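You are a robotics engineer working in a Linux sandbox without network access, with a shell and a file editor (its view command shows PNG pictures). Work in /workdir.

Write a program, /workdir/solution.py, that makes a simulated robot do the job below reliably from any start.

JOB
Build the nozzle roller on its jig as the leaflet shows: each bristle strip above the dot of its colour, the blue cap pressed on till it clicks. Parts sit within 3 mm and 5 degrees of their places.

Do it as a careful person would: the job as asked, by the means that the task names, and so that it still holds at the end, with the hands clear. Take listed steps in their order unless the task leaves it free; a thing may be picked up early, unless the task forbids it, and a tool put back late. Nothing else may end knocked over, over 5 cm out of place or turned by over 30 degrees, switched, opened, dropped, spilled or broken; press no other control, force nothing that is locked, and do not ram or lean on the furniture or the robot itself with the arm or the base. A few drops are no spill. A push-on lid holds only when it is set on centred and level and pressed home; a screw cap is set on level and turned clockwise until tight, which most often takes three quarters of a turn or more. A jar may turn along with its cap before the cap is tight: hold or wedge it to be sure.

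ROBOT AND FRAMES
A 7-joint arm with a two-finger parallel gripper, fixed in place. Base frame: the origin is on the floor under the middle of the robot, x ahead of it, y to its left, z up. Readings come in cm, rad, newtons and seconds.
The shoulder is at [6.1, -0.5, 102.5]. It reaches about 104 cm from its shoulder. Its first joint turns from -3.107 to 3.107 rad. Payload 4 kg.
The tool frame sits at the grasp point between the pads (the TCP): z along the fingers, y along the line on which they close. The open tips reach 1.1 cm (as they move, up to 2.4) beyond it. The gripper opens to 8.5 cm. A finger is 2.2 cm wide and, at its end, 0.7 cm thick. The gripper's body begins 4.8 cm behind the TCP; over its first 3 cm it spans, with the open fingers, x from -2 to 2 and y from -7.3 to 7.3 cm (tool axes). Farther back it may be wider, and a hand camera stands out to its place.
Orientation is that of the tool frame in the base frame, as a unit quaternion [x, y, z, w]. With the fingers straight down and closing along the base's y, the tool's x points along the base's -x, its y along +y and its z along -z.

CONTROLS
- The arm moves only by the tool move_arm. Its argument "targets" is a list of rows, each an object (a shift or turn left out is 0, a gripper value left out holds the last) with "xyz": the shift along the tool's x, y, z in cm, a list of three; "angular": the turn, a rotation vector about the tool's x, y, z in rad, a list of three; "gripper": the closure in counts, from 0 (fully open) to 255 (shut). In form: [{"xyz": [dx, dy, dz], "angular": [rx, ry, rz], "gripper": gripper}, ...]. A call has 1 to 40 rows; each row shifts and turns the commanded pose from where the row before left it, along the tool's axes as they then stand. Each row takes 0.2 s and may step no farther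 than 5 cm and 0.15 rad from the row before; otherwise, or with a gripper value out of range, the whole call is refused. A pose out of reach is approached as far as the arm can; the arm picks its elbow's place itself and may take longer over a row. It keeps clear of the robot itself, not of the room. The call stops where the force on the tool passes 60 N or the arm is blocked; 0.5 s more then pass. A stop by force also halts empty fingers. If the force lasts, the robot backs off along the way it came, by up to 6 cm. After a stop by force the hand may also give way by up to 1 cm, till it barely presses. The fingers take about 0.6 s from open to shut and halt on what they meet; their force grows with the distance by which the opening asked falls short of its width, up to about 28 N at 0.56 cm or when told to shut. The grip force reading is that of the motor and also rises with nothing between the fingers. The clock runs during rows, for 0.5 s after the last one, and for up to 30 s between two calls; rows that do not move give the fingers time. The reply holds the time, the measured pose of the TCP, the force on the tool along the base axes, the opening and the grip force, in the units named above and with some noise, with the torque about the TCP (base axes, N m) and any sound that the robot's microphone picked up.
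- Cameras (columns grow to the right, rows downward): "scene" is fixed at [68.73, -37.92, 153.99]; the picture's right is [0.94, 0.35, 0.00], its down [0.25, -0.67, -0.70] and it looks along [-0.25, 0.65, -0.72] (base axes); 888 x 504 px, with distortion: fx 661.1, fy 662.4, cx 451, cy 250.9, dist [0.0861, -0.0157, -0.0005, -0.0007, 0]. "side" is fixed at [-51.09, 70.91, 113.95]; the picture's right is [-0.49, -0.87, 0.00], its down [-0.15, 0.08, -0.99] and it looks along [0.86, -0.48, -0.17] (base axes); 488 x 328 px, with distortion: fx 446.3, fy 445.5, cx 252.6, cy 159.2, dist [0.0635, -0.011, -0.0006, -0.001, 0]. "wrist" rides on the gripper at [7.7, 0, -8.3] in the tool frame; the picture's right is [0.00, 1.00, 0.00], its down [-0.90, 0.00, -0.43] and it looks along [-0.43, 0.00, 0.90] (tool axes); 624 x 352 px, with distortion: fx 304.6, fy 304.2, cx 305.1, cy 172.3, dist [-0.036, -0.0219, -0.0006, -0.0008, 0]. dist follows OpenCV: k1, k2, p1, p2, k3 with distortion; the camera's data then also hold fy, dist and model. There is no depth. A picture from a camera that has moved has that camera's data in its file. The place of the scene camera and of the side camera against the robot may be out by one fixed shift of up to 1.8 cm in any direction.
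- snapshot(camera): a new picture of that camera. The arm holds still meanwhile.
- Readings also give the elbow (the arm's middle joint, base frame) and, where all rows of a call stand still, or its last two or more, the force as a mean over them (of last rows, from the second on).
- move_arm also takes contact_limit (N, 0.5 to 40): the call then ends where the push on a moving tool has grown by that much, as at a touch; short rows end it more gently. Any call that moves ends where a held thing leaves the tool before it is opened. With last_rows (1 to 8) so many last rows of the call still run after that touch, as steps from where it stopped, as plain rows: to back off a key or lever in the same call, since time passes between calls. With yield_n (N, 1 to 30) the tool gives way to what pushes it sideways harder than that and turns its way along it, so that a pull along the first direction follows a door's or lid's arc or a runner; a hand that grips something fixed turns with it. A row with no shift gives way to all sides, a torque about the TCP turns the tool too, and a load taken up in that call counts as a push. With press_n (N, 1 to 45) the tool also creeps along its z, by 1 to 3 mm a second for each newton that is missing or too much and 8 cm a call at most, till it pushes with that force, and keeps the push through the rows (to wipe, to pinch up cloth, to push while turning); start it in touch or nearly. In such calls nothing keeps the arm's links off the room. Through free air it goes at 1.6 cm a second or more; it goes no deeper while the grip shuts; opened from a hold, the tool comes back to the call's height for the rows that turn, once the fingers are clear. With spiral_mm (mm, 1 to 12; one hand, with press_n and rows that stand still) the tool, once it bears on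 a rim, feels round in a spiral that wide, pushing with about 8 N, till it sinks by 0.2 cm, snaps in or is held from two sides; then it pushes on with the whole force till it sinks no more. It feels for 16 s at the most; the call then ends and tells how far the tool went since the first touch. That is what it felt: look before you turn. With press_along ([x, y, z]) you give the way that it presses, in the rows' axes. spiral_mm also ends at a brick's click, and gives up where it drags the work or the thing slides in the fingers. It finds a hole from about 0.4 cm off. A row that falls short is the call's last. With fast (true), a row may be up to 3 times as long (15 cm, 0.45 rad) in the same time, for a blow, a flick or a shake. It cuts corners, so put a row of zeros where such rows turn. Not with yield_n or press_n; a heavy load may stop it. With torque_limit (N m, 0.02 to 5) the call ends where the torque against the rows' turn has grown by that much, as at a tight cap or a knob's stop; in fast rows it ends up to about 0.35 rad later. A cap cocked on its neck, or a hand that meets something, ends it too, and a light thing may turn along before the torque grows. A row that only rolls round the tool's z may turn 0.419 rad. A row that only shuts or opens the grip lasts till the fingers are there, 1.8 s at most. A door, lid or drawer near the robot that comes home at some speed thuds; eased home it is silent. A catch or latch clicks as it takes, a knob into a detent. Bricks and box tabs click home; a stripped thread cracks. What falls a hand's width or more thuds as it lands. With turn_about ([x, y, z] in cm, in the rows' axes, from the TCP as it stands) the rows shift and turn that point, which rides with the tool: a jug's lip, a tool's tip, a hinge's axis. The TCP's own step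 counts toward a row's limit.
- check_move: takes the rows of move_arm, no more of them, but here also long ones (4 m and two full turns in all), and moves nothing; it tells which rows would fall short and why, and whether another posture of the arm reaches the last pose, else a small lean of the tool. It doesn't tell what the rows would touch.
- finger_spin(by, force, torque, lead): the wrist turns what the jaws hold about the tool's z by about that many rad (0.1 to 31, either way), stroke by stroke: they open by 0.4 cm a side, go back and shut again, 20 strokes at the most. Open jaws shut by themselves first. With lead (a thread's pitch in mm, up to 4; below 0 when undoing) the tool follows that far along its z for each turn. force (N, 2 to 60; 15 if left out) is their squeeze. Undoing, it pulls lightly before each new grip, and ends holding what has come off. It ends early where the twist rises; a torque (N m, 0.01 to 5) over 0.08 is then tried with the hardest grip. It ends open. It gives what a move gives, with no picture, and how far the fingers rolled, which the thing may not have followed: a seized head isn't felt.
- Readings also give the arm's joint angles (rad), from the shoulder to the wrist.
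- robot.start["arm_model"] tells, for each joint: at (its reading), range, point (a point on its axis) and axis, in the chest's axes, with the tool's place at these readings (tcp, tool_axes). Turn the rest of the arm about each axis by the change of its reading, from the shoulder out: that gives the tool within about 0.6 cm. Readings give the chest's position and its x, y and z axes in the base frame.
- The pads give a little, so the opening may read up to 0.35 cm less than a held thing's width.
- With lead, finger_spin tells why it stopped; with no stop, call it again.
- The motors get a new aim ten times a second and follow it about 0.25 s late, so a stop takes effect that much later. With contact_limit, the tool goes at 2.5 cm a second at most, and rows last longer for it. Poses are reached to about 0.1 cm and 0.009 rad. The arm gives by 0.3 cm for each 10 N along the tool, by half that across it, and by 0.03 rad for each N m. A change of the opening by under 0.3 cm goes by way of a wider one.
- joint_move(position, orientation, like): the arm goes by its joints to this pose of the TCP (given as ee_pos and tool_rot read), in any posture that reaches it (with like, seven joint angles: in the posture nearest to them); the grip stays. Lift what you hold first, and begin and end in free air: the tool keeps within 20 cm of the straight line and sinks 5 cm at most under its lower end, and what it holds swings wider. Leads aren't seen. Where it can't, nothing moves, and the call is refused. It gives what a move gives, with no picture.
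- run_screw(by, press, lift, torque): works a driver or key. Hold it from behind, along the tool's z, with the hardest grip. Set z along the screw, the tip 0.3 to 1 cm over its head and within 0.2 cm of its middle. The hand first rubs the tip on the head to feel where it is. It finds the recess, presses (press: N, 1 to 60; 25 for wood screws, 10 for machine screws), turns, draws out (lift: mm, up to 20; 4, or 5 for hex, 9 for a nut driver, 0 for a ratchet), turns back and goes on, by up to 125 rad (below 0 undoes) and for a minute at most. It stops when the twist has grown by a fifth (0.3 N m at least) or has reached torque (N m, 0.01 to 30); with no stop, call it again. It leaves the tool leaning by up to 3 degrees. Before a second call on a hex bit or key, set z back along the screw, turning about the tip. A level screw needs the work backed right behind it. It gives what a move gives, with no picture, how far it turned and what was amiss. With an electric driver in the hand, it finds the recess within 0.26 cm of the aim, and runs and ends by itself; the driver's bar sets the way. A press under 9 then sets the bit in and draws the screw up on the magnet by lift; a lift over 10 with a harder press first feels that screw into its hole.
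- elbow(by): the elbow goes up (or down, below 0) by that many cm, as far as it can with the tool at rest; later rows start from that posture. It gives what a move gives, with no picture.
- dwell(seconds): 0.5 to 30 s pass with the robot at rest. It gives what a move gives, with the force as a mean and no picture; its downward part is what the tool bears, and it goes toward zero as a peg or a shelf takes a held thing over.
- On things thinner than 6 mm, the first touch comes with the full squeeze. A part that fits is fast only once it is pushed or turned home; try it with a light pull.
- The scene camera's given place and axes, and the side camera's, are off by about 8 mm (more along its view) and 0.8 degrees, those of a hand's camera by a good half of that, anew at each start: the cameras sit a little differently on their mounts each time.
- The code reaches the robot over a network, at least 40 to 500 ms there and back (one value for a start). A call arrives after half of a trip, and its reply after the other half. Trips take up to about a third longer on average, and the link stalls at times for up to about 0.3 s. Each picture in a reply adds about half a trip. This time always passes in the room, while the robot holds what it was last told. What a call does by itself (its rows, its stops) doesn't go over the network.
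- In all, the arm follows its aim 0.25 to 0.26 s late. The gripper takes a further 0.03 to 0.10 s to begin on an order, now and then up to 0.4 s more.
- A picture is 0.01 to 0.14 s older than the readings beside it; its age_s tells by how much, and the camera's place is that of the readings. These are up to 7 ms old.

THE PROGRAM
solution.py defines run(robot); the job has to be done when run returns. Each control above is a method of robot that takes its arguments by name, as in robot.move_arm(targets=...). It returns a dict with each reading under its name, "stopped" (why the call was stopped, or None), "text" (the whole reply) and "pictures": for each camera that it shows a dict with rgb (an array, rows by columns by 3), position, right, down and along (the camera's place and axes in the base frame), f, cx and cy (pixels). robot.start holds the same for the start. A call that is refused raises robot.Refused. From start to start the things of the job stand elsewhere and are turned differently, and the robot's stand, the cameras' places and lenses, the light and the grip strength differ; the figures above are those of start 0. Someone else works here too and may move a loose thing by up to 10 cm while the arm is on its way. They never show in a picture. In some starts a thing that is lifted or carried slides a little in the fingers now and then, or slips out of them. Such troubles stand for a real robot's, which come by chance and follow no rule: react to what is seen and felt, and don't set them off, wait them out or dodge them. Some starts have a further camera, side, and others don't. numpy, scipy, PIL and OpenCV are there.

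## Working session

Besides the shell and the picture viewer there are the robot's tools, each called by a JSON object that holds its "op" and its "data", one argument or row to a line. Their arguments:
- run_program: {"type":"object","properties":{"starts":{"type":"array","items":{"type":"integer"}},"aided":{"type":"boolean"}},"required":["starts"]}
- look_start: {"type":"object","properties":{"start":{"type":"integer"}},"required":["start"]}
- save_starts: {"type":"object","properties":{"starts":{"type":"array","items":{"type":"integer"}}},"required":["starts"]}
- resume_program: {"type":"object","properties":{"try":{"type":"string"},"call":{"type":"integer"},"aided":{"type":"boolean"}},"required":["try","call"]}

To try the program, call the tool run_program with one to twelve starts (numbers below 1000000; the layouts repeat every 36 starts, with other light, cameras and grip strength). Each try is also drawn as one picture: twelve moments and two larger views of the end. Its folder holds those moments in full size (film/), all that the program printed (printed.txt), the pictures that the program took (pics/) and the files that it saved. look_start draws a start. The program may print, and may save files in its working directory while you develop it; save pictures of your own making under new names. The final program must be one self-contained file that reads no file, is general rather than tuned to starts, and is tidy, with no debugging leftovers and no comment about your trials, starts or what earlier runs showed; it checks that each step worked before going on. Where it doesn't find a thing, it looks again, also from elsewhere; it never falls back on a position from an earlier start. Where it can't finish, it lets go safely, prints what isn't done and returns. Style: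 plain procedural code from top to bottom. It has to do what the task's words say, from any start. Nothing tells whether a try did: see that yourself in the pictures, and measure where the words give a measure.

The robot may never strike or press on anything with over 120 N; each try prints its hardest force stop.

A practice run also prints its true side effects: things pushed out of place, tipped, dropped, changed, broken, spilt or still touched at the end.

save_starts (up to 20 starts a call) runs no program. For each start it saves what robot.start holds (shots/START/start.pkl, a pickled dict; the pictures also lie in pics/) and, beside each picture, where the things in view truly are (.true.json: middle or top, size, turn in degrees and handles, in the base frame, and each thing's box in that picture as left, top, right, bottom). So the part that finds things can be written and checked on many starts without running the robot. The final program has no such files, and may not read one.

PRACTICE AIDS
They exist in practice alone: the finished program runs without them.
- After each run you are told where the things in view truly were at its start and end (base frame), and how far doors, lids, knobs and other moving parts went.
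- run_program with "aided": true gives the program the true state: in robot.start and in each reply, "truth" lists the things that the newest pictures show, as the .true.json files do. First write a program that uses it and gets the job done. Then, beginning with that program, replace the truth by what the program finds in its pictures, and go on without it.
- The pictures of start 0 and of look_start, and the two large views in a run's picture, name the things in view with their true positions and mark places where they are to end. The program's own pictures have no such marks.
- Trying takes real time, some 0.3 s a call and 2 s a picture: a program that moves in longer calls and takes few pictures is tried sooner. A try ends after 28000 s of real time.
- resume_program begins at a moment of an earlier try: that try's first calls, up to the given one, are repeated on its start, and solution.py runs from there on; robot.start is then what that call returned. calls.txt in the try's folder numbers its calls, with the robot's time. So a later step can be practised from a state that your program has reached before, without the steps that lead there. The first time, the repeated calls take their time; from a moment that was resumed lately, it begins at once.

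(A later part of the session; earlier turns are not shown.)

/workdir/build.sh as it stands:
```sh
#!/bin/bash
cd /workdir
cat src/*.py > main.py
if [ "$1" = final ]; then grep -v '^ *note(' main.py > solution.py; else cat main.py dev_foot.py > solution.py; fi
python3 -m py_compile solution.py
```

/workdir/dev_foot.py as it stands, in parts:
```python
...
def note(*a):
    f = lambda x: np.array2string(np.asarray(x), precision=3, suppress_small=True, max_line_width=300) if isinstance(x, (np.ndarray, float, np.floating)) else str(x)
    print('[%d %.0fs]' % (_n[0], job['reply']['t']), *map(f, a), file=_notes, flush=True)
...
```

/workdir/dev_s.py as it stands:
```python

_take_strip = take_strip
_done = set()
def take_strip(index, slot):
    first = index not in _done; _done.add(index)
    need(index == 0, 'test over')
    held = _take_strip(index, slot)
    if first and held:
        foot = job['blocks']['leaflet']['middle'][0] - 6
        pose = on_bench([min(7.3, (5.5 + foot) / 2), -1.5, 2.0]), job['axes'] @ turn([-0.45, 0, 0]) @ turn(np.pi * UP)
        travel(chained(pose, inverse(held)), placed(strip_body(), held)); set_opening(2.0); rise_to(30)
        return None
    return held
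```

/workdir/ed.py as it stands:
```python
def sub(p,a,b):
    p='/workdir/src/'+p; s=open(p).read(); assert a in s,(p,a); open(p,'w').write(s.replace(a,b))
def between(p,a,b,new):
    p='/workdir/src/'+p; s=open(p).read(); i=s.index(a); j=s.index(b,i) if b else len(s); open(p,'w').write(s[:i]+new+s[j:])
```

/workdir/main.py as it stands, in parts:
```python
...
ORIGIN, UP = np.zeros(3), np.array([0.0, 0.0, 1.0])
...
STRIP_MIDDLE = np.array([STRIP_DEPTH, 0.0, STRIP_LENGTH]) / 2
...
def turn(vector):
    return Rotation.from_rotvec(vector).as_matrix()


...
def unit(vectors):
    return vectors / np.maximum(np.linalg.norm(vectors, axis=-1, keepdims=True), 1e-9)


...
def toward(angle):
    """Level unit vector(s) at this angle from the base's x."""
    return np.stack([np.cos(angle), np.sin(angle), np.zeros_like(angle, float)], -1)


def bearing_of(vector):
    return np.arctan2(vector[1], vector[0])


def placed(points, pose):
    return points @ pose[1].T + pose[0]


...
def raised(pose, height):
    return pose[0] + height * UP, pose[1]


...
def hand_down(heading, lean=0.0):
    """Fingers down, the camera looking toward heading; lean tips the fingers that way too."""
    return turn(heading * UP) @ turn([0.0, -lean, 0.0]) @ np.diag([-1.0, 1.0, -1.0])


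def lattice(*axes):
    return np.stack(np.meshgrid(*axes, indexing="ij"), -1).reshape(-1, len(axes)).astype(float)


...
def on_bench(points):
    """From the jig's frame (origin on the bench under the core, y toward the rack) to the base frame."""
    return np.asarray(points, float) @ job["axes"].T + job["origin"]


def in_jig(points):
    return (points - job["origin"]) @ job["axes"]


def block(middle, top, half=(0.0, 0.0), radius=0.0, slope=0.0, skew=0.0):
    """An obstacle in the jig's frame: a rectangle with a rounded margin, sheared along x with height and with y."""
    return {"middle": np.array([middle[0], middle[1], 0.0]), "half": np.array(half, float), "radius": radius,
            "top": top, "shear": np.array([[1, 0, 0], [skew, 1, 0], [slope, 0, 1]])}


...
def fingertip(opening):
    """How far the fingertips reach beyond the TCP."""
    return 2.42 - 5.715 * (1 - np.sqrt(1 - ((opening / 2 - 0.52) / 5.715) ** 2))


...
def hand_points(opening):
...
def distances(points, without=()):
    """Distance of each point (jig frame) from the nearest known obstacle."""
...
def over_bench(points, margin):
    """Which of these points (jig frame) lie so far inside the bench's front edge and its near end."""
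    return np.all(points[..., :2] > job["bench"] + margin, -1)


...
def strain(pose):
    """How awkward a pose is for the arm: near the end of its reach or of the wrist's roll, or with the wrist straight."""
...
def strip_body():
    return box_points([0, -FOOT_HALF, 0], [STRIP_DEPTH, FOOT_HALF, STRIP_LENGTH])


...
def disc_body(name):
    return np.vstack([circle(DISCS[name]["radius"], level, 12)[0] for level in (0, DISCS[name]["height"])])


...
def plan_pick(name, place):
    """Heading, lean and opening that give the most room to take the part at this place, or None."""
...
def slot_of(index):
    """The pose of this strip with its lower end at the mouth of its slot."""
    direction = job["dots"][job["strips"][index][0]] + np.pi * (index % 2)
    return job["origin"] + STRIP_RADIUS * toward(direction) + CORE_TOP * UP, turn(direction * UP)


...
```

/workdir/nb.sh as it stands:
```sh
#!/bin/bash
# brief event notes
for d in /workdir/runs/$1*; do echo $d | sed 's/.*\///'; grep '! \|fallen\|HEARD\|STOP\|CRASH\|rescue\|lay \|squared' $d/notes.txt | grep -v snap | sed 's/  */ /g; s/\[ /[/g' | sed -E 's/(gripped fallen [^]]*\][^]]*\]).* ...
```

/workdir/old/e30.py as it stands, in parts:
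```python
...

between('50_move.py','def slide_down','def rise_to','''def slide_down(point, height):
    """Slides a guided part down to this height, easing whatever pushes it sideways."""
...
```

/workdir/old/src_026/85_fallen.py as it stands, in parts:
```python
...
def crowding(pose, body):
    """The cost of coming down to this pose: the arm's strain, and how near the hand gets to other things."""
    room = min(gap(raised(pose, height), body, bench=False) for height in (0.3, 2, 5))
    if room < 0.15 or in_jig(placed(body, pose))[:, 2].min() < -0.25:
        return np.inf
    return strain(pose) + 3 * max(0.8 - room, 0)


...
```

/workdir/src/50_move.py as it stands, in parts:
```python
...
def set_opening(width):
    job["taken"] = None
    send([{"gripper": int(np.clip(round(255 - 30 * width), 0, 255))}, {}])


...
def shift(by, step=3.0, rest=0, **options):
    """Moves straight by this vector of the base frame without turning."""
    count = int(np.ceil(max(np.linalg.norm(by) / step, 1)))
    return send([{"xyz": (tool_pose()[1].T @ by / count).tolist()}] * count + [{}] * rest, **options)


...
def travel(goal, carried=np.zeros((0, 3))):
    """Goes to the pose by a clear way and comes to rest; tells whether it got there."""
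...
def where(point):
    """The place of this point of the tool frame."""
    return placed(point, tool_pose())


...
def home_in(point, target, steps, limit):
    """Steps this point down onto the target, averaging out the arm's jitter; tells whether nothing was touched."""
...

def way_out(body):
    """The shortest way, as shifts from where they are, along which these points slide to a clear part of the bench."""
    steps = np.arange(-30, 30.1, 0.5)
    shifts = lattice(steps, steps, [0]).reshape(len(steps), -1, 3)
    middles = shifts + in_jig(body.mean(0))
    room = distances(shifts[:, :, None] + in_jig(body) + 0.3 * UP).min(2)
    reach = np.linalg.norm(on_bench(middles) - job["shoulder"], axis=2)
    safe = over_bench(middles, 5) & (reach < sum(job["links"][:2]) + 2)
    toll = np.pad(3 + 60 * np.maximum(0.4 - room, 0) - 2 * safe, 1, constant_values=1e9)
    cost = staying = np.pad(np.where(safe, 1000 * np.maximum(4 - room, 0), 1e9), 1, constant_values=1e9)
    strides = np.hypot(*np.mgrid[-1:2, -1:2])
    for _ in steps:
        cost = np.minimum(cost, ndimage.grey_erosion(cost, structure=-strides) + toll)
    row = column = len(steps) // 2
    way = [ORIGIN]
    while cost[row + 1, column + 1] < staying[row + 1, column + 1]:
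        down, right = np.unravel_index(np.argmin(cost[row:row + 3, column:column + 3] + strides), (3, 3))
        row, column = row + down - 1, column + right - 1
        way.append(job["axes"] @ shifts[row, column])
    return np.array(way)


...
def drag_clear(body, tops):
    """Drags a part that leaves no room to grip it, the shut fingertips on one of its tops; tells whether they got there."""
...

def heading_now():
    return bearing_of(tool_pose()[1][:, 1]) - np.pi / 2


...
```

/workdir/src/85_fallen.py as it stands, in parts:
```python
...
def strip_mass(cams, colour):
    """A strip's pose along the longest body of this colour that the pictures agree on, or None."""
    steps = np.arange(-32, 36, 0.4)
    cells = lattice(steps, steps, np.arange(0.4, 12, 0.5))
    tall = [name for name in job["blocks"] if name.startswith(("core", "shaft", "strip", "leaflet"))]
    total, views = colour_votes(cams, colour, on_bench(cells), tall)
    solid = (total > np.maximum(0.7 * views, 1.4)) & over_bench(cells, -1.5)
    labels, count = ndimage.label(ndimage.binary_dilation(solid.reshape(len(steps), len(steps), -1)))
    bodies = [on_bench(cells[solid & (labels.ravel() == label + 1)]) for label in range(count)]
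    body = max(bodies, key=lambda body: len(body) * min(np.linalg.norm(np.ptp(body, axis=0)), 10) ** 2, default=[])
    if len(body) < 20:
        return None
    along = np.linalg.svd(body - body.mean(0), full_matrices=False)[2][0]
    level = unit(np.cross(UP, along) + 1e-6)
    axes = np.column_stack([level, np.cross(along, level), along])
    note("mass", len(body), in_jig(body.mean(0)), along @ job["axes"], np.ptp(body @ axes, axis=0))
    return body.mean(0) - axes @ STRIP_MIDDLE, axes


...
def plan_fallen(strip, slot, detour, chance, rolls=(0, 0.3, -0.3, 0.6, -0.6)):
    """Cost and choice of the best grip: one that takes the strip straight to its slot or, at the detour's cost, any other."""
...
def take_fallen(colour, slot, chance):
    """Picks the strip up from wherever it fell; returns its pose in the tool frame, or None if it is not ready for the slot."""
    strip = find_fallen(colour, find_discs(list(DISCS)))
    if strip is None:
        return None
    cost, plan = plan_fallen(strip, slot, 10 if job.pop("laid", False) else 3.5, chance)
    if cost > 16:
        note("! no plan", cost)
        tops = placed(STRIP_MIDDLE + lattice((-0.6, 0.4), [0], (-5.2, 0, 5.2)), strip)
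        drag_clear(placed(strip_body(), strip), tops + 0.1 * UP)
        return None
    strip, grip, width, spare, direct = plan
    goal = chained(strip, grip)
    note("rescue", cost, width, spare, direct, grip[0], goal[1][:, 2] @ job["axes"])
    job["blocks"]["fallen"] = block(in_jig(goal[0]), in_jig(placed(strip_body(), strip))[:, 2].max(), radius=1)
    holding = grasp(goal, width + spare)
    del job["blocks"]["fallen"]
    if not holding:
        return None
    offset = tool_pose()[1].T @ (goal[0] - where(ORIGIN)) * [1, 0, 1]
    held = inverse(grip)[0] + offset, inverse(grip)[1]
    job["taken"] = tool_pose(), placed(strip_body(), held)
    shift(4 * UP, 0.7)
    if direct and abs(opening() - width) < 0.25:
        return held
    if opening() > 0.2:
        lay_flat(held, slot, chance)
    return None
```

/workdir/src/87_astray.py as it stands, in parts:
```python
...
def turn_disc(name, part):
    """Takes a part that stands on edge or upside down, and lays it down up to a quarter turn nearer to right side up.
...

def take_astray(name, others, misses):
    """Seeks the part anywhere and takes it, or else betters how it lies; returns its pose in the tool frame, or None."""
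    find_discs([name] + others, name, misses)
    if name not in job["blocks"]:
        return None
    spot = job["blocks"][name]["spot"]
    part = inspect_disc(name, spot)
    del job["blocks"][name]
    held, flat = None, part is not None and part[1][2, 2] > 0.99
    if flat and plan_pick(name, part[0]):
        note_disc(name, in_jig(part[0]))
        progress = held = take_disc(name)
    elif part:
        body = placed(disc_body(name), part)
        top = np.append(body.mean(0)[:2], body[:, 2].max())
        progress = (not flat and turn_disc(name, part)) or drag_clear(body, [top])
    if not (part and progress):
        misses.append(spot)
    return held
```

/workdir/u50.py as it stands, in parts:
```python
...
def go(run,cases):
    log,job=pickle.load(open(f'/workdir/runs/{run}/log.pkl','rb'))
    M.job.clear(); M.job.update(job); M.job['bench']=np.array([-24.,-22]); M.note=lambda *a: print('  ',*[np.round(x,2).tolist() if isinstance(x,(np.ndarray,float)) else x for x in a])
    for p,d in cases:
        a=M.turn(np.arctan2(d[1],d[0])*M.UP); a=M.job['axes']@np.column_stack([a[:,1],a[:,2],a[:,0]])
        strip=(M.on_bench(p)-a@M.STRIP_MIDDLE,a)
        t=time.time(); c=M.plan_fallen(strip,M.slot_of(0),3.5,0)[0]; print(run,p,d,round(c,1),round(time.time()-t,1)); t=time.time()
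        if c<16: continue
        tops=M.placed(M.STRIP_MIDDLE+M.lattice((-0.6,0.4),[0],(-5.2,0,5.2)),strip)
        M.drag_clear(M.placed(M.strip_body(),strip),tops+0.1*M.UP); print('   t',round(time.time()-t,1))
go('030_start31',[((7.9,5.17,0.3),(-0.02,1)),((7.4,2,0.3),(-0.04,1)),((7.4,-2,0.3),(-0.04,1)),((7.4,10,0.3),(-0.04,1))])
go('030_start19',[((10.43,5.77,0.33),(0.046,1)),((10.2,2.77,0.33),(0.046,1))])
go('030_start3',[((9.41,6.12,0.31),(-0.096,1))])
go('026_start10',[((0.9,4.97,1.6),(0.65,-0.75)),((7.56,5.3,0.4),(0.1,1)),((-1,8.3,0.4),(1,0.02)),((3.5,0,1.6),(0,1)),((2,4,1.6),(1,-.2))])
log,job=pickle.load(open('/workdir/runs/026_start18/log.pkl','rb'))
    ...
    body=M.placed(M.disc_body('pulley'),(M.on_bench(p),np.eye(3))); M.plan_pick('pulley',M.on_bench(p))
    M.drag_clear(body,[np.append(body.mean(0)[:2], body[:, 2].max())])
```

```bash
cd /workdir && cat > p.py <<'EOF'
from ed import *
between('50_move.py','def way_out','def heading_now','''def push_gains(body, directions):
    """For each direction and each cm that these points slide along it: how much nearer they get to a clear place."""
    steps = np.arange(-30, 30.1, 0.5)
    shifts = lattice(steps, steps, [0]).reshape(len(steps), -1, 3)
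    middles = shifts + in_jig(body.mean(0))
    room = distances(shifts[:, :, None] + in_jig(body) + 0.3 * UP).min(2)
    reach = np.linalg.norm(on_bench(middles) - job["shoulder"], axis=2)
    safe = over_bench(middles, 5) & (reach < sum(job["links"][:2]) + 2)
    toll = 0.75 + 15 * np.maximum(0.2 - room, 0) - 0.5 * safe
    cost = np.where(safe, 200 * np.maximum(4 - room, 0), 1e9)
    for _ in steps:
        cost = np.minimum(cost, ndimage.grey_erosion(cost, structure=-np.hypot(*np.mgrid[-1:2, -1:2]) / 4) + toll)
    cells = tuple(np.rint(2 * (directions @ job["axes"]).T[:2, :, None] * np.arange(14)).astype(int) + len(steps) // 2)
    free = np.minimum.accumulate(room[cells], 1) > np.minimum(room[cells][:, :1], 0) - 0.7
    return np.where(free, cost[cells][:, :1] - cost[cells], 0)


def pushing_poses(place, direction):
    """Poses with the shut fingertips just over this place that leave the hand much room to go in this direction."""
    hand, tilts = hand_points(0), job["dice"].uniform(-1, 1, (3000, 3)) * [0.75, 0.75, np.pi]
    for stride, scatter in ((14, 0.1), (5, 0.05), (2, 0.0)):
        poses = [(place + (0.15 + np.abs(axes[2]) @ [1.1, 0.75, 0]) * UP - fingertip(0) * axes[:, 2], axes)
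                 for axes in turn(tilts * [1, 1, 0]) @ turn(tilts * UP) @ hand_down(0.0)]
        points = np.array([placed(hand[::stride], pose) for pose in poses])
        rooms = [np.minimum(distances(moved_on), moved_on[..., 2] + 0.3).min(1)
                 for moved_on in (in_jig(points + way * direction) for way in (0, 4, 8))]
        costs = np.hypot(*tilts.T[:2]) + [strain(pose) / 2 for pose in poses] - [3, 1.5, 0.5] @ np.minimum(rooms, 0.5)
        best = np.argsort(costs)[:120]
        tilts = np.repeat(tilts[best], 5, 0) + job["dice"].normal(0, scatter, (600, 3))
    return [poses[index] for index in best[::2]]


def push_clear(body, directions):
    """Pushes a part that leaves no room to grip it one of these ways with the shut fingertips; tells whether it could."""
    hand, middle, best = hand_points(0), body.mean(0), (0, None, None)
    for direction, gains in zip(directions, push_gains(body[np.linalg.norm(body - middle, axis=1) < 2.5], directions)):
        if gains.max() <= best[0] + 1:
            continue
        rear = body[body @ direction < np.min(body @ direction) + 0.6]
        behind = np.append(rear.mean(0)[:2], max(rear[:, 2].min(), job["origin"][2])) - 2 * direction
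        for aside in (0, -0.7, 0.7):
            for pose in pushing_poses(behind + aside * np.cross(UP, direction), direction):
                costs = (crowding((pose[0] + way * direction, pose[1]), hand) for way in range(np.argmax(gains) + 2))
                costs = list(itertools.takewhile(lambda cost: cost < 3.5, costs))
                if len(costs) > 2:
                    merit = gains[len(costs) - 2] * (1 - 0.1 * max(costs) - 0.4 * abs(aside)) * -pose[1][2, 2]
                    best = max(best, (merit, pose, (len(costs) - 1) * direction), key=lambda option: option[0])
    _, pose, stroke = best
    if pose is None:
        note("! no push")
        return False
    note("! push", best[0], in_jig(pose[0]), stroke @ job["axes"], pose[1][:, 2] @ job["axes"])
    set_opening(0)
    job["blocks"]["pushed"] = block(in_jig(pose[0]), in_jig(body)[:, 2].max(), radius=1)
    arrived = travel(raised(pose, 3))
    if arrived:
        if not home_in(ORIGIN, pose[0], 3, 3):
            shift(0.1 * UP, rest=1)
        shift(stroke, 0.5, contact_limit=6)
        note("! pushed", (where(ORIGIN) - pose[0]) @ job["axes"], job["reply"]["ft_force"])
        shift(-0.5 * unit(stroke))
    del job["blocks"]["pushed"]
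    shift(4 * UP, 1.0)
    return arrived


''')
between('85_fallen.py','        tops = placed(STRIP_MIDDLE','        return None\n    strip, grip, width','''        push_clear(placed(strip_body(), strip), toward(bearing_of(strip[1][:, 2]) + np.arange(4) * np.pi / 2))
''')
between('87_astray.py','        body = placed(disc_body(name), part)\n        top =','    if not (part and','''        directions = toward(bearing_of(job["axes"][:, 0]) + np.radians(np.arange(0, 360, 30)))
        progress = (not flat and turn_disc(name, part)) or push_clear(placed(disc_body(name), part), directions)
''')
s=open('u50.py').read()
s=s.replace("M.drag_clear(M.placed(M.strip_body(),strip),tops+0.1*M.UP)","M.push_clear(M.placed(M.strip_body(),strip),M.toward(M.bearing_of(strip[1][:, 2]) + np.arange(4) * np.pi / 2))")
s=s.replace("M.drag_clear(body,[np.append(body.mean(0)[:2], body[:, 2].max())])","t=time.time(); M.push_clear(body,M.toward(M.bearing_of(M.job['axes'][:, 0]) + np.radians(np.arange(0, 360, 30)))); print('   t',round(time.time()-t,1))")
s=s.replace("go('030_start3',","go('031_start19',[((10.2,5.05,0.2),(0.21,0.98)),((8.55,-1,0.37),(0.34,0.94)),((7.5,-4,0.37),(0.34,0.94))])\ngo('031_start10',[((9.6,4.06,0.3),(-0.07,1)),((8.5,-2.5,0.37),(0.1,1)),((8.5,-5.5,0.37),(0.1,1))])\ngo('030_start3',")
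open('u50.py','w').write(s)
EOF
python3 p.py; ./build.sh; python3 u50.py 2>&1 | paste -sd' ' | sed 's/ 0[23][0-9]_/\n&/g; s/ plan /\n&/g; s/  */ /g'
```

```text
030_start31 (7.9, 5.17, 0.3) (-0.02, 1) inf 3.1 ! no push t 8.3
 030_start31 (7.4, 2, 0.3) (-0.04, 1) inf 3.6 ! push 0.88 [6.57, -6.36, 2.8] [-0.12, 3.0, 0.0] [0.19, 0.16, -0.97] t 8.4
 030_start31 (7.4, -2, 0.3) (-0.04, 1) inf 3.0 ! push 1.55 [6.78, 6.59, 2.8] [0.2, -5.0, 0.0] [0.12, -0.27, -0.95] t 16.1
 030_start31 (7.4, 10, 0.3) (-0.04, 1) inf 3.2 ! push 0.87 [7.21, 18.15, 2.64] [0.12, -3.0, 0.0] [-0.05, -0.09, -0.99] t 7.7
 030_start19 (10.43, 5.77, 0.33) (0.046, 1) inf 4.4 ! push 2.6 [8.75, -3.25, 2.87] [0.18, 4.0, 0.0] [0.26, 0.46, -0.85] t 21.0
 030_start19 (10.2, 2.77, 0.33) (0.046, 1) inf 2.6 ! push 1.2 [8.53, -6.02, 2.89] [0.28, 5.99, 0.0] [0.25, 0.37, -0.9] t 18.9
 031_start19 (10.2, 5.05, 0.2) (0.21, 0.98) inf 2.6 ! no push t 13.2
 031_start19 (8.55, -1, 0.37) (0.34, 0.94) inf 2.6 ! push 1.63 [9.8, 6.88, 2.69] [-1.36, -3.76, 0.0] [0.33, -0.07, -0.94] t 6.6
 031_start19 (7.5, -4, 0.37) (0.34, 0.94) 8.6 1.4
 031_start10 (9.6, 4.06, 0.3) (-0.07, 1) inf 2.7 ! push 4.7 [9.19, -4.97, 2.85] [-0.35, 4.99, 0.0] [0.4, 0.46, -0.79] t 23.1
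 031_start10 (8.5, -2.5, 0.37) (0.1, 1) inf 3.2 ! push 2.31 [8.22, 6.12, 2.82] [-0.4, -3.98, 0.0] [0.16, -0.27, -0.95] t 7.8
 031_start10 (8.5, -5.5, 0.37) (0.1, 1) inf 2.8 ! push 1.71 [8.77, 1.41, 2.88] [-0.8, -7.96, 0.0] [0.22, 0.42, -0.88] t 7.2
 030_start3 (9.41, 6.12, 0.31) (-0.096, 1) inf 2.8 ! no push t 20.9
 026_start10 (0.9, 4.97, 1.6) (0.65, -0.75) inf 2.8 ! push 0.87 [6.23, 0.65, 3.97] [-1.96, 2.27, 0.0] [-0.05, -0.7, -0.71] t 13.1
 026_start10 (7.56, 5.3, 0.4) (0.1, 1) inf 2.5 ! push 1.02 [6.95, -3.91, 2.82] [0.3, 2.99, 0.0] [0.22, 0.51, -0.83] t 13.0
 026_start10 (-1, 8.3, 0.4) (1, 0.02) inf 2.5 ! push 2.81 [6.99, 8.53, 2.59] [-5.0, -0.1, 0.0] [-0.02, -0.03, -1.0] t 7.6
 026_start10 (3.5, 0, 1.6) (0, 1) 15.2 2.1
 026_start10 (2, 4, 1.6) (1, -0.2) 8.0 2.2 
 plan pulley [7.0, 2.1, 0.0] (inf, None) ! push 5.23 [7.47, -0.57, 2.79] [0.0, 8.0, 0.0] [-0.19, -0.26, -0.95] t 35.8 
 plan pulley [3.6, 3.0, 1.2] (np.float64(2.595189948911223), (np.float64(-1.5707963267948966), np.float64(0.4363323129985824), 4.22)) ! push 8.08 [6.88, 2.23, 4.03] [-11.26, 6.5, 0.0] [-0.18, -0.36, -0.91] t 27.4 
 plan pulley [0.0, 8.0, 0.0] (np.float64(3.902164470115329), (np.float64(-0.8726646259971648), np.float64(0.17453292519943295), 4.22)) ! push 8.48 [3.21, 8.42, 2.72] [-12.0, 0.0, 0.0] [0.03, -0.18, -0.98] t 17.8
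```

```bash
cd /workdir && cat > p.py <<'EOF'
from ed import *
between('50_move.py','def push_gains','    _, pose, stroke = best','''def pushing_poses(place, direction):
    """Poses with the shut fingertips just over this place that leave the hand much room to go in this direction."""
    hand, spread = hand_points(0), np.array([0.75, 0.75, np.pi, 0.7])
    choices = job["dice"].uniform(-spread, spread, (4000, 4))
    for stride, scatter in ((14, 0.1), (5, 0.05), (2, 0.0)):
        turns = turn(choices[:, :3] * [1, 1, 0]) @ turn(choices[:, :3] * UP) @ hand_down(0.0)
        tips = place + np.outer(choices[:, 3], np.cross(UP, direction)) + np.outer(0.15 + abs(turns[:, 2]) @ [1.1, 0.75, 0], UP)
        poses = list(zip(tips - fingertip(0) * turns[:, :, 2], turns))
        points = np.array([placed(hand[::stride], pose) for pose in poses])
        rooms = [np.minimum(distances(later), later[..., 2] + 0.3).min(1)
                 for later in (in_jig(points + way * direction) for way in (0, 4, 8))]
        costs = np.linalg.norm(choices * [1, 1, 0, 1], axis=1) - [3, 1.5, 0.5] @ np.minimum(rooms, 0.5)
        best = np.argsort(costs + [strain(pose) / 2 for pose in poses])[:120]
        choices = np.repeat(choices[best], 5, 0) + job["dice"].normal(0, scatter, (600, 4))
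    return [poses[index] for index in best]


def longest_push(body, direction):
    """How many cm the hand can go on behind these points to push them in this direction, and the pose it starts from."""
    heart = body[np.linalg.norm(body - body.mean(0), axis=1) < 2.5] + 0.3 * UP
    slides = in_jig(heart + np.arange(13)[:, None, None] * direction)
    room = np.minimum(distances(slides).min(1), np.min(slides[..., :2] - job["bench"], (1, 2)) - 4)
    free = np.argmin(np.append(room > min(room[0], 0) - 0.7, False))
    rear = body[body @ direction < np.min(body @ direction) + 0.6]
    behind = np.append(rear.mean(0)[:2], max(rear[:, 2].min(), job["origin"][2])) - 2 * direction
    hand, best = hand_points(0), (0, None)
    for pose in pushing_poses(behind, direction) if free > 2 else []:
        costs = (crowding((pose[0] + way * direction, pose[1]), hand) for way in range(free + 1))
        length = len(list(itertools.takewhile(lambda cost: cost < 3.5, costs))) - 1
        best = max(best, (length, pose), key=lambda option: option[0])
    return best


def push_clear(body, directions, awkwardness):
    """Pushes a part that leaves no room to grip it in one of these directions; tells whether there was room for that.

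    awkwardness rates the part's place after a shift.
    """
    best = np.inf, None, None
    for direction in directions:
        length, pose = longest_push(body, direction)
        if length > 1:
            slide = (length - 1) * direction
            cost = awkwardness(slide) - 0.3 * np.linalg.norm(in_jig(body.mean(0) + slide)) + 3 * pose[1][2, 2]
            note("way", direction @ job["axes"], length, cost)
            best = min(best, (cost, pose, length * direction), key=lambda option: option[0])
''')
between('85_fallen.py','        push_clear(','        return None\n    strip, grip, width','''        push_clear(placed(strip_body(), strip), toward(bearing_of(strip[1][:, 2]) + np.arange(4) * np.pi / 2),
                   lambda slide: min(plan_fallen((strip[0] + slide, strip[1]), slot, 3.5, 0)[0], 20))
''')
between('87_astray.py','        directions = toward','    if not (part and','''        progress = (not flat and turn_disc(name, part)) or push_disc(name, part)
''')
sub('87_astray.py','def take_astray','''def push_disc(name, part):
    """Pushes the part to where there is room to grip it; tells whether the hand could get behind it."""
    def awkwardness(slide):
        place = part[0] + slide
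        return 20 * (plan_pick(name, place) is None) - 2 * min(distances(in_jig(place) + UP), 5)

    directions = toward(bearing_of(job["axes"][:, 0]) + np.radians(np.arange(0, 360, 30)))
    return push_clear(placed(disc_body(name), part), directions, awkwardness)


def take_astray''')
s=open('u50.py').read()
s=s.replace("+ np.arange(4) * np.pi / 2))","+ np.arange(4) * np.pi / 2),lambda slide: min(M.plan_fallen((strip[0] + slide, strip[1]), M.slot_of(0), 3.5, 0)[0], 20))")
s=s.replace("M.push_clear(body,M.toward(M.bearing_of(M.job['axes'][:, 0]) + np.radians(np.arange(0, 360, 30))))","M.push_disc('pulley',(M.on_bench(p),np.eye(3)))")
s=s.replace("for x in a])","for x in a]) if a[0]!='plan' else 0").replace("t=time.time(); M.push_disc","print('0 020_disc',p); t=time.time(); M.push_disc")
open('u50.py','w').write(s)
EOF
python3 p.py; ./build.sh; python3 u50.py 2>&1 | paste -sd' ' | sed 's/ 0[23][0-9]_/\n&/g; s/  */ /g; s/, /,/g'
```

```text
030_start31 (7.9,5.17,0.3) (-0.02,1) inf 4.1 ! no push t 6.2
 030_start31 (7.4,2,0.3) (-0.04,1) inf 3.6 way [-0.04,1.0,0.0] 3 14.6 way [0.04,-1.0,0.0] 4 14.73 ! push 14.6 [6.87,-6.46,2.8] [-0.12,3.0,0.0] [0.16,0.21,-0.96] t 14.5
 030_start31 (7.4,-2,0.3) (-0.04,1) inf 3.1 way [-0.04,1.0,0.0] 4 14.9 way [0.04,-1.0,0.0] 4 14.42 ! push 14.42 [6.93,6.46,2.83] [0.16,-4.0,0.0] [0.19,-0.21,-0.96] t 13.7
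 030_start31 (7.4,10,0.3) (-0.04,1) inf 2.9 way [-0.04,1.0,0.0] 4 12.62 way [0.04,-1.0,0.0] 3 13.72 ! push 12.62 [7.51,2.54,2.8] [-0.16,4.0,0.0] [0.14,-0.2,-0.97] t 11.7
 030_start19 (10.43,5.77,0.33) (0.046,1) inf 4.2 way [0.05,1.0,0.0] 5 13.68 way [-0.05,-1.0,0.0] 4 13.9 ! push 13.68 [8.75,-3.7,2.69] [0.23,4.99,0.0] [0.38,0.65,-0.66] t 13.4
 030_start19 (10.2,2.77,0.33) (0.046,1) inf 2.9 way [0.05,1.0,0.0] 7 13.44 way [-0.05,-1.0,0.0] 5 13.99 ! push 13.44 [8.54,-6.31,2.85] [0.32,6.99,0.0] [0.3,0.49,-0.82] t 13.6
 031_start19 (10.2,5.05,0.2) (0.21,0.98) inf 2.6 way [0.21,0.98,0.0] 5 13.17 ! push 13.17 [7.76,-3.77,2.87] [1.05,4.89,0.0] [0.25,0.45,-0.86] t 10.2
 031_start19 (8.55,-1,0.37) (0.34,0.94) inf 2.9 way [0.34,0.94,0.0] 6 13.96 way [-0.34,-0.94,0.0] 3 5.07 ! push 5.07 [9.96,6.92,2.73] [-1.02,-2.82,0.0] [0.19,-0.06,-0.98] t 12.6
 031_start19 (7.5,-4,0.37) (0.34,0.94) 8.6 1.5
 031_start10 (9.6,4.06,0.3) (-0.07,1) inf 3.0 way [-0.07,1.0,0.0] 4 13.97 ! push 13.97 [9.12,-4.77,2.88] [-0.28,3.99,0.0] [0.41,0.37,-0.83] t 11.3
 031_start10 (8.5,-2.5,0.37) (0.1,1) inf 2.6 way [0.1,1.0,0.0] 9 14.18 way [-0.1,-1.0,0.0] 4 14.2 ! push 14.18 [6.78,-11.16,2.88] [0.9,8.96,0.0] [0.4,0.31,-0.86] t 13.9
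 031_start10 (8.5,-5.5,0.37) (0.1,1) inf 3.1 way [0.1,1.0,0.0] 11 14.14 way [-0.1,-1.0,0.0] 9 3.25 ! push 3.25 [8.78,0.84,2.65] [-0.9,-8.96,0.0] [0.41,0.64,-0.66] t 13.2
 030_start3 (9.41,6.12,0.31) (-0.096,1) inf 2.9 way [-0.1,1.0,0.0] 3 13.89 ! push 13.89 [8.97,-2.92,2.86] [-0.29,2.99,0.0] [0.37,0.46,-0.81] t 12.1
 026_start10 (0.9,4.97,1.6) (0.65,-0.75) inf 3.3 way [-0.65,0.76,0.0] 3 1.64 way [-0.76,-0.65,0.0] 3 4.19 ! push 1.64 [6.05,0.54,3.94] [-1.96,2.27,0.0] [-0.06,-0.73,-0.68] t 15.8
 026_start10 (7.56,5.3,0.4) (0.1,1) inf 3.6 way [0.1,1.0,0.0] 3 14.59 way [-0.1,-1.0,0.0] 7 15.07 ! push 14.59 [6.48,-4.06,2.65] [0.3,2.99,0.0] [0.34,0.58,-0.74] t 12.4
 026_start10 (-1,8.3,0.4) (1,0.02) inf 2.5 way [1.0,0.02,0.0] 8 0.27 way [-1.0,-0.02,0.0] 4 14.32 ! push 0.27 [-9.6,7.8,2.83] [8.0,0.16,0.0] [0.27,0.17,-0.95] t 13.9
 026_start10 (3.5,0,1.6) (0,1) 15.2 1.9
 026_start10 (2,4,1.6) (1,-0.2) 8.0 1.9 0
 020_disc (7.0,2.1,0) way [0.0,1.0,0.0] 13 9.82 way [-0.0,-1.0,0.0] 11 -11.33 ! push -11.33 [7.92,6.53,2.84] [-0.0,-11.0,0.0] [-0.28,-0.48,-0.83] t 19.8 0
 020_disc (3.6,3.0,1.2) way [-0.5,0.87,0.0] 9 12.38 way [-0.87,0.5,0.0] 13 -9.9 way [-0.87,-0.5,0.0] 3 15.01 way [0.5,-0.87,0.0] 11 -12.29 way [0.87,-0.5,0.0] 11 -11.47 ! push -12.29 [2.59,7.12,4.07] [5.5,-9.53,0.0] [-0.14,-0.46,-0.88] t 30.0 0
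 020_disc (0,8,0) way [1.0,-0.0,0.0] 13 -12.08 way [0.87,0.5,0.0] 3 -9.17 way [-0.87,0.5,0.0] 4 11.35 way [-1.0,0.0,0.0] 13 -13.05 way [-0.87,-0.5,0.0] 4 13.09 way [0.87,-0.5,0.0] 4 13.7 ! push -13.05 [3.19,8.23,2.68] [-13.0,0.0,0.0] [0.04,-0.12,-0.99] t 34.8
```

```bash
cd /workdir && cat > p.py <<'EOF'
from ed import *
sub('50_move.py','''    best = np.inf, None, None
    for direction in directions:''','''    throng = on_bench(job["blocks"]["rack"]["middle"] / 2)
    best = np.inf, None, None
    for direction in directions:''')
sub('50_move.py','np.linalg.norm(in_jig(body.mean(0) + slide))','np.linalg.norm(body.mean(0) + slide - throng)')
EOF
python3 p.py; ./build.sh; cat dev_s.py >> solution.py; python3 -m pyflakes solution.py | head
```

```text
python3.13: No module named pyflakes
```

{"op": "run_program", "data": {
  "starts": [10]
}}

```text
start 10: the program ran to its end; ended at 406 s after 196 calls; force stops 0; side effects: none; picture: runs/032_start10/film.png
truly, at the start (base frame, cm): yellow bristle strip middle [44.9, 34.3, 78.5], turned -45.0 degrees; green bristle strip middle [52.0, 41.4, 78.5], turned -45.0 degrees; yellow bristle strip middle [55.5, 44.9, 78.5], turned -45.0 degrees; green bristle strip middle [48.4, 37.8, 78.5], turned -45.0 degrees; red thread guard middle [49.4, 21.5, 72.4], turned 138.0 degrees; white toothed pulley middle [36.4, 33.2, 72.6], turned 141.0 degrees; sealed bearing middle [63.6, 22.7, 72.4], turned 84.0 degrees; blue bearing cap middle [59.2, 17.0, 72.9], turned -80.0 degrees
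truly, at the end (base frame, cm): yellow bristle strip middle [61.4, 34.8, 80.2], turned 135.0 degrees; green bristle strip middle [52.0, 41.4, 78.5], turned -45.0 degrees; yellow bristle strip middle [55.5, 44.9, 78.5], turned -45.0 degrees; green bristle strip middle [48.5, 37.8, 78.5], turned -44.0 degrees; red thread guard middle [49.4, 21.5, 72.4], turned 138.0 degrees; white toothed pulley middle [36.4, 33.2, 72.6], turned 141.0 degrees; sealed bearing middle [63.6, 22.7, 72.4], turned 84.0 degrees; blue bearing cap middle [59.2, 17.0, 72.9], turned -80.0 degrees; leaflet middle [68.8, 50.6, 86.8], turned -42.0 degrees; red scrap tray middle [37.3, 48.7, 73.2], turned -45.0 degrees; electric cross screwdriver middle [41.6, 68.5, 87.9], turned -45.0 degrees; way bar (green end pushed in: it drives in; red: o middle [42.0, 68.9, 82.8], slid to -0.5 (shut -0.5, open 0.5)
truly, parts that move: way bar (green end pushed in: it drives in; red: o slides from -5 (shut) to 5 (open) mm: -5 at the start, -5 to -5 on the way, -5 at the end; electric cross screwdriver shaft turns from 0 (shut) to 360 (open) degrees: 0 at the start, 0 to 0 on the way, 0 at the end
Stopped: test over.
Not done: yellow strip, green strip, green strip, guard, pulley, bearing, cap, last check of the strips
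```

```bash
cd /workdir; ./nb.sh 032; ./build.sh
```

```text
032_start10
39 STOP stopped in row 20: the held thing left the tool [1.4 5.5 29.2]
39 HEARD thud
41 ! strip not in 0
66 fallen 0.91 0.01 [-4.70 11.83 3.92] [0.03 -0.99 -0.00] -0.15
66 rescue 3.96 2.3 1.3 False [1.15 2.18 1.94] [0. -0.00 -1. ]
72 gripped fallen 2.33 [1.5, 0.0, 0.7] [0.02 0.07 0.09]
73 lay 4.29 [-2.19 -12.18 2.73 ] [0.01 0.01 -1. ]
77 ! strip not in 1
102 fallen 0.94 0.03 [-4.78 -14.97 0.35] [-0.70 -0.71 0.00] -0.27
102 rescue 4.18 2.3 1.3 True [1.15 2.15 11.62 ] [0.53 0.54 -0.64]
108 gripped fallen 2.36 [-0.7, -0.1, 0.1] [-0.07 -0.00 0.02]
195 ! stopped test over
```

{"op": "run_program", "data": {
  "starts": [18]
}}

```text
start 18: the program ran to its end; ended at 1428 s after 599 calls; force stops 0; side effects: none; picture: runs/033_start18/film.png
truly, at the start (base frame, cm): yellow bristle strip middle [48.4, 16.6, 78.5], turned -45.0 degrees; green bristle strip middle [55.5, 23.7, 78.5], turned -45.0 degrees; yellow bristle strip middle [59.0, 27.2, 78.5], turned -45.0 degrees; green bristle strip middle [52.0, 20.2, 78.5], turned -45.0 degrees; red thread guard middle [79.1, 8.8, 72.4], turned 121.0 degrees; white toothed pulley middle [69.9, 22.0, 72.6], turned 102.0 degrees; sealed bearing middle [55.2, 4.6, 72.4], turned -135.0 degrees; blue bearing cap middle [71.8, 2.2, 72.9], turned -19.0 degrees; electric cross screwdriver middle [45.2, 50.9, 87.9], turned -45.0 degrees; red belt middle [26.1, 35.3, 74.1], turned -45.0 degrees; cross head screw middle [28.1, 48.7, 78.1], turned -45.0 degrees; red scrap tray middle [40.9, 31.0, 73.2], turned -45.0 degrees; way bar (green end pushed in: it drives in; red: o middle [45.5, 51.2, 82.8], slid to -0.5 (shut -0.5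, open 0.5); cross head screw middle [30.5, 53.1, 78.1], turned -45.0 degrees; grey sole plate middle [21.1, 54.6, 78.6], turned -45.0 degrees; purple roller middle [10.6, 46.2, 74.3], turned -45.0 degrees
truly, at the end (base frame, cm): yellow bristle strip middle [65.0, 17.1, 80.2], turned 135.0 degrees; green bristle strip middle [65.0, 14.1, 80.2], turned -133.0 degrees; yellow bristle strip middle [67.9, 14.1, 80.2], turned -46.0 degrees; green bristle strip middle [68.0, 17.1, 80.2], turned 45.0 degrees; red thread guard middle [48.9, 8.8, 72.4], turned 142.0 degrees; white toothed pulley middle [66.5, 15.6, 86.8], turned 102.0 degrees; sealed bearing middle [55.2, 4.6, 72.4], turned -135.0 degrees; blue bearing cap middle [71.8, 2.2, 72.9], turned -19.0 degrees; red scrap tray middle [40.9, 31.0, 73.2], turned -45.0 degrees; electric cross screwdriver middle [45.2, 50.9, 87.9], turned -45.0 degrees; red belt middle [26.1, 35.3, 74.1], turned -45.0 degrees; way bar (green end pushed in: it drives in; red: o middle [45.5, 51.2, 82.8], slid to -0.5 (shut -0.5, open 0.5); cross head screw middle [28.1, 48.7, 78.1], turned -45.0 degrees; electric cross screwdriver shaft middle [45.1, 50.8, 77.5], turned to 0.0 degrees (shut 0.0, open 360.0); cross head screw middle [30.5, 53.1, 78.1], turned -45.0 degrees; leaflet middle [80.6, 30.2, 86.8], turned -45.0 degrees
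truly, parts that move: way bar (green end pushed in: it drives in; red: o slides from -5 (shut) to 5 (open) mm: -5 at the start, -5 to -5 on the way, -5 at the end; electric cross screwdriver shaft turns from 0 (shut) to 360 (open) degrees: 0 at the start, 0 to 0 on the way, 0 at the end
Stopped: the pulley could not be fitted.
Not done: pulley, bearing, cap, last check of the strips
```

```bash
cd /workdir; grep -n '' runs/033_start18/notes.txt | sed 's/  */ /g' | awk -F'[][ ]' '{print}' | sed -n '/discs/,$p' | cut -c1-210 | head -70
```

```text
15:[55 119s] discs 4 {'guard': (1.0, [4.1, -13.7, 0.0]), 'pulley': (1.0, [7.0, 2.1, 0.0]), 'bearing': (0.93, [-15.7, 0.2, 0.0]), 'cap': (1.0, [-5.7, -13.2, 0.0])} [-24. -22.]
16:[55 119s] mass 852 [0.278 8.884 4.252] [0.02 0.946 0.323] [ 3.114 10.393 12.698]
17:[65 143s] mass 373 [0.131 8.983 4.623] [ 0.003 -0.906 -0.423] [ 1.608 5.713 12.898]
18:[65 143s] fallen 0.834 0.018 [0.179 9.147 4.269] [ 0.001 -0.942 -0.336] -0.942
19:[65 143s] rescue 3.976 0.82 1.3 False [-1.471 0. 4.936] [-0. 0.081 -0.997]
20:[71 164s] gripped fallen 0.86 [-0.4, 0.7, 1.5] [-0.016 -0.081 0.03 ] [0.351, 0.925, 0.007, 1.255, -0.094, 1.0, 2.065]
21:[72 166s] lay 2.931 [-15.25 -11.452 3.568] [-0.61 -0.106 -0.786]
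22:[76 186s] ! strip not in 1
23:[89 211s] discs 4 {'guard': (1.0, [4.1, -13.7, 0.0]), 'pulley': (1.0, [7.0, 2.1, 0.0]), 'bearing': (1.0, [-15.6, 0.3, 0.0]), 'cap': (1.0, [-5.6, -13.1, 0.0])} [-23.5 -22. ]
24:[89 211s] mass 1163 [-15.896 -10.402 3.051] [0.3 0.851 0.431] [ 2.684 8.35 14.861]
25:[99 235s] mass 604 [-16.597 -11.764 1.438] [0.267 0.963 0.019] [ 2.034 3.626 11.367]
26:[99 235s] fallen 0.941 0.054 [-16.959 -12.003 0.329] [0.269 0.963 0.004] -0.27
27:[99 235s] rescue 1.765 2.3 1.3 True [ 1.15 2.156 11.62 ] [-0.205 -0.735 -0.646]
28:[105 256s] gripped fallen 2.36 [0.8, -0.1, -0.7] [ 0.019 -0.026 -0.011] [1.087, 1.386, 1.103, 1.772, -0.525, 0.422, -1.192]
29:[109 268s] aslant 0.794 [ 0.136 -0.11 -0.101] [ 0.009 0.016 -0. ]
30:[111 270s] aslant 0.796 [-0.025 -0.035 0.015] [ 0.003 -0.003 -0. ]
31:[116 279s] depth 1.48 [ 0.009 -0.14 -1.48 ] [-0.493 -1.486 0.9 ]
32:[117 281s] slid -0.418 [1.5, 1.0, 1.3] 2.3
33:[130 308s] felt [-0.052 -0.033 0.002] [-0.1, 0.5, 0.6]
34:[133 317s] strip fit 3.6 0.986 0.02 0.962 [ 0.117 0.028 -0.002] [-0.002 -0. -0.001]
35:[137 324s] gripped 0.42 [-0.3, -0.4, 1.0] [-0.011 -0.046 0.08 ]
36:[140 332s] strip fit 0 0.901 0.026 0.897 [ 0.065 -0.087 -2.4 ] [-0.001 0.003 -0. ]
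37:[140 332s] ! stand 1.014 [-14.926 -10.102 13.788]
38:[143 342s] ! eased 0.42 5.3 [0.3, 0.1, 0.2]
39:[144 344s] ! slid 0.42 4.4 [-0.4, -0.2, 7.2] [ 0.24 -0.05 -2.03]
40:[149 354s] strip fit 0 0.956 0.006 0.931 [-0.099 0.115 -0.048] [ 0.001 -0.02 -0. ]
41:[151 357s] strip fit 0 0.948 0.003 0.948 [ 0.023 0.017 -0.023] [-0. 0.002 -0.001]
42:[156 366s] depth 1.163 [-0.084 -0.068 -1.163] [-0.213 0.495 -0.4 ]
43:[157 373s] slid 0.189 [0.5, 1.0, -0.2] 0.42
44:[164 384s] felt [ 0.095 0.067 -0.018] [0.1, -1.2, 0.5]
45:[167 390s] strip fit 3.6 0.741 0.014 0.923 [0.173 0.012 0.001] [-0.003 0. -0.004]
46:[171 397s] gripped 0.41 [0.4, 0.2, -0.2] [-0.096 0.044 0.167]
47:[175 412s] strip fit 0 0.732 0.02 0.724 [-0.158 -0.029 0.012] [-0.001 -0.004 0. ]
48:[180 420s] depth 1.407 [-0.027 0.018 -1.407] [ 0.142 -0.283 -1.6 ]
49:[181 427s] slid 0.033 [-0.1, -0.3, 4.3] 0.41
50:[188 438s] felt [ 0.089 0.011 -0.008] [-0.4, 0.0, 0.1]
51:[192 451s] strip fit 3.6 0.775 0.012 0.769 [ 0.102 -0.048 0.004] [ 0. 0.001 -0.005]
52:[196 458s] gripped 0.4 [-0.2, 0.7, 0.4] [-0.003 0.041 -0.015]
53:[199 467s] strip fit 0 0.676 0.011 0.638 [0.079 0.012 0.021] [ 0.002 -0.001 -0. ]
54:[204 476s] depth 1.368 [-0.056 0.005 -1.368] [0.847 0.708 0. ]
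55:[205 482s] slid 0.02 [-1.3, -2.0, 5.3] 0.4
56:[212 494s] felt [ 0.103 -0.039 -0.008] [-0.3, -0.1, 0.8]
57:[224 518s] discs 4 {'guard': (1.0, [4.1, -13.7, 0.0]), 'pulley': (1.0, [7.0, 2.1, 0.0]), 'bearing': (1.0, [-15.6, 0.3, 0.0]), 'cap': (1.0, [-5.6, -13.1, 0.0])} [-23.5 -22. ]
58:[224 518s] plan guard [ 4.14 -13.737 0. ] (np.float64(0.7610675092956577), (np.float64(-2.9670597283903604), np.float64(-0.08726646259971647), 5.5))
59:[227 530s] disc fit guard 0.775 0.768 [ 0.032 -0.012 0.003] [ 0. -0. 0.]
60:[227 530s] disc fit guard 0.774 0.75 [-0.006 0.027 0.003] [ 0. -0. 0.]
61:[232 538s] gripped 4.03 [0.1, -0.7, 0.8] [ 0.054 -0.091 -0.073]
62:[235 544s] disc fit guard 0.897 0.875 [-0.028 0.027 0.045] [ 0. -0.01 0. ]
63:[240 553s] depth 1.352 [ 0.002 -0.011 -1.352] [-1.237 -1.942 0.7 ]
64:[241 557s] slid 0.018 [-1.7, 2.2, 6.2] 4.03
65:[249 571s] felt [ 0.067 -0.115 0.02 ] [0.1, 0.7, 0.8]
66:[250 573s] plan pulley [7.033 2.111 0. ] (inf, None)
67:[262 594s] discs 4 {'pulley': (1.0, [7.0, 2.1, 0.0]), 'bearing': (0.99, [-15.6, 0.3, 0.0]), 'cap': (1.0, [-5.6, -13.1, 0.0])} [-23.5 -22. ]
68:[273 618s] ! inspected pulley 0.933 [6.976 2.165 0.6 ] [0. 0. 1.]
69:[273 618s] plan pulley [6.976 2.165 0. ] (inf, None)
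70:[273 618s] plan pulley [ 6.976 14.165 0. ] (inf, None)
71:[273 618s] way [0. 1. 0.] 13 11.176
72:[273 618s] plan pulley [ 6.976 -6.835 0. ] (np.float64(0.8646366152734368), (np.float64(2.792526803190927), np.float64(0.0), 4.22))
73:[273 618s] way [-0. -1. 0.] 10 -11.272
74:[273 618s] ! push -11.272 [7.803 6.847 2.776] [ -0. -10. 0.] [-0.232 -0.583 -0.779]
75:[279 657s] ! pushed [ 0.048 -9.879 0.312] [-0.3, 1.0, 3.1]
76:[283 662s] HEARD thud
77:[296 688s] discs 4 {'pulley': (1.0, [7.0, -5.9, 0.0]), 'bearing': (0.91, [-15.7, 0.2, 0.0]), 'cap': (1.0, [-5.7, -13.2, 0.0])} [-24. -22.]
78:[306 712s] ! inspected pulley 0.893 [ 6.926 -5.842 0.6 ] [0. 0. 1.]
79:[306 712s] plan pulley [ 6.926 -5.842 0. ] (np.float64(1.7098188304883983), (np.float64(-2.6179938779914944), np.float64(0.0), 4.22))
80:[306 712s] plan pulley [ 6.926 -5.842 0. ] (np.float64(1.7098188304883983), (np.float64(-2.6179938779914944), np.float64(0.0), 4.22))
81:[309 722s] disc fit pulley 0.785 0.839 [-0.054 0.001 0.002] [ 0. -0. 0.]
82:[309 722s] disc fit pulley 0.787 0.821 [ 0.041 -0.005 0.002] [ 0. -0. 0.]
83:[314 731s] gripped 2.76 [0.4, -0.6, 0.1] [ 0.056 -0.031 -0.084]
84:[317 736s] disc fit pulley 0.873 0.804 [0.048 0.042 0.019] [-0. -0.008 -0. ]
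```

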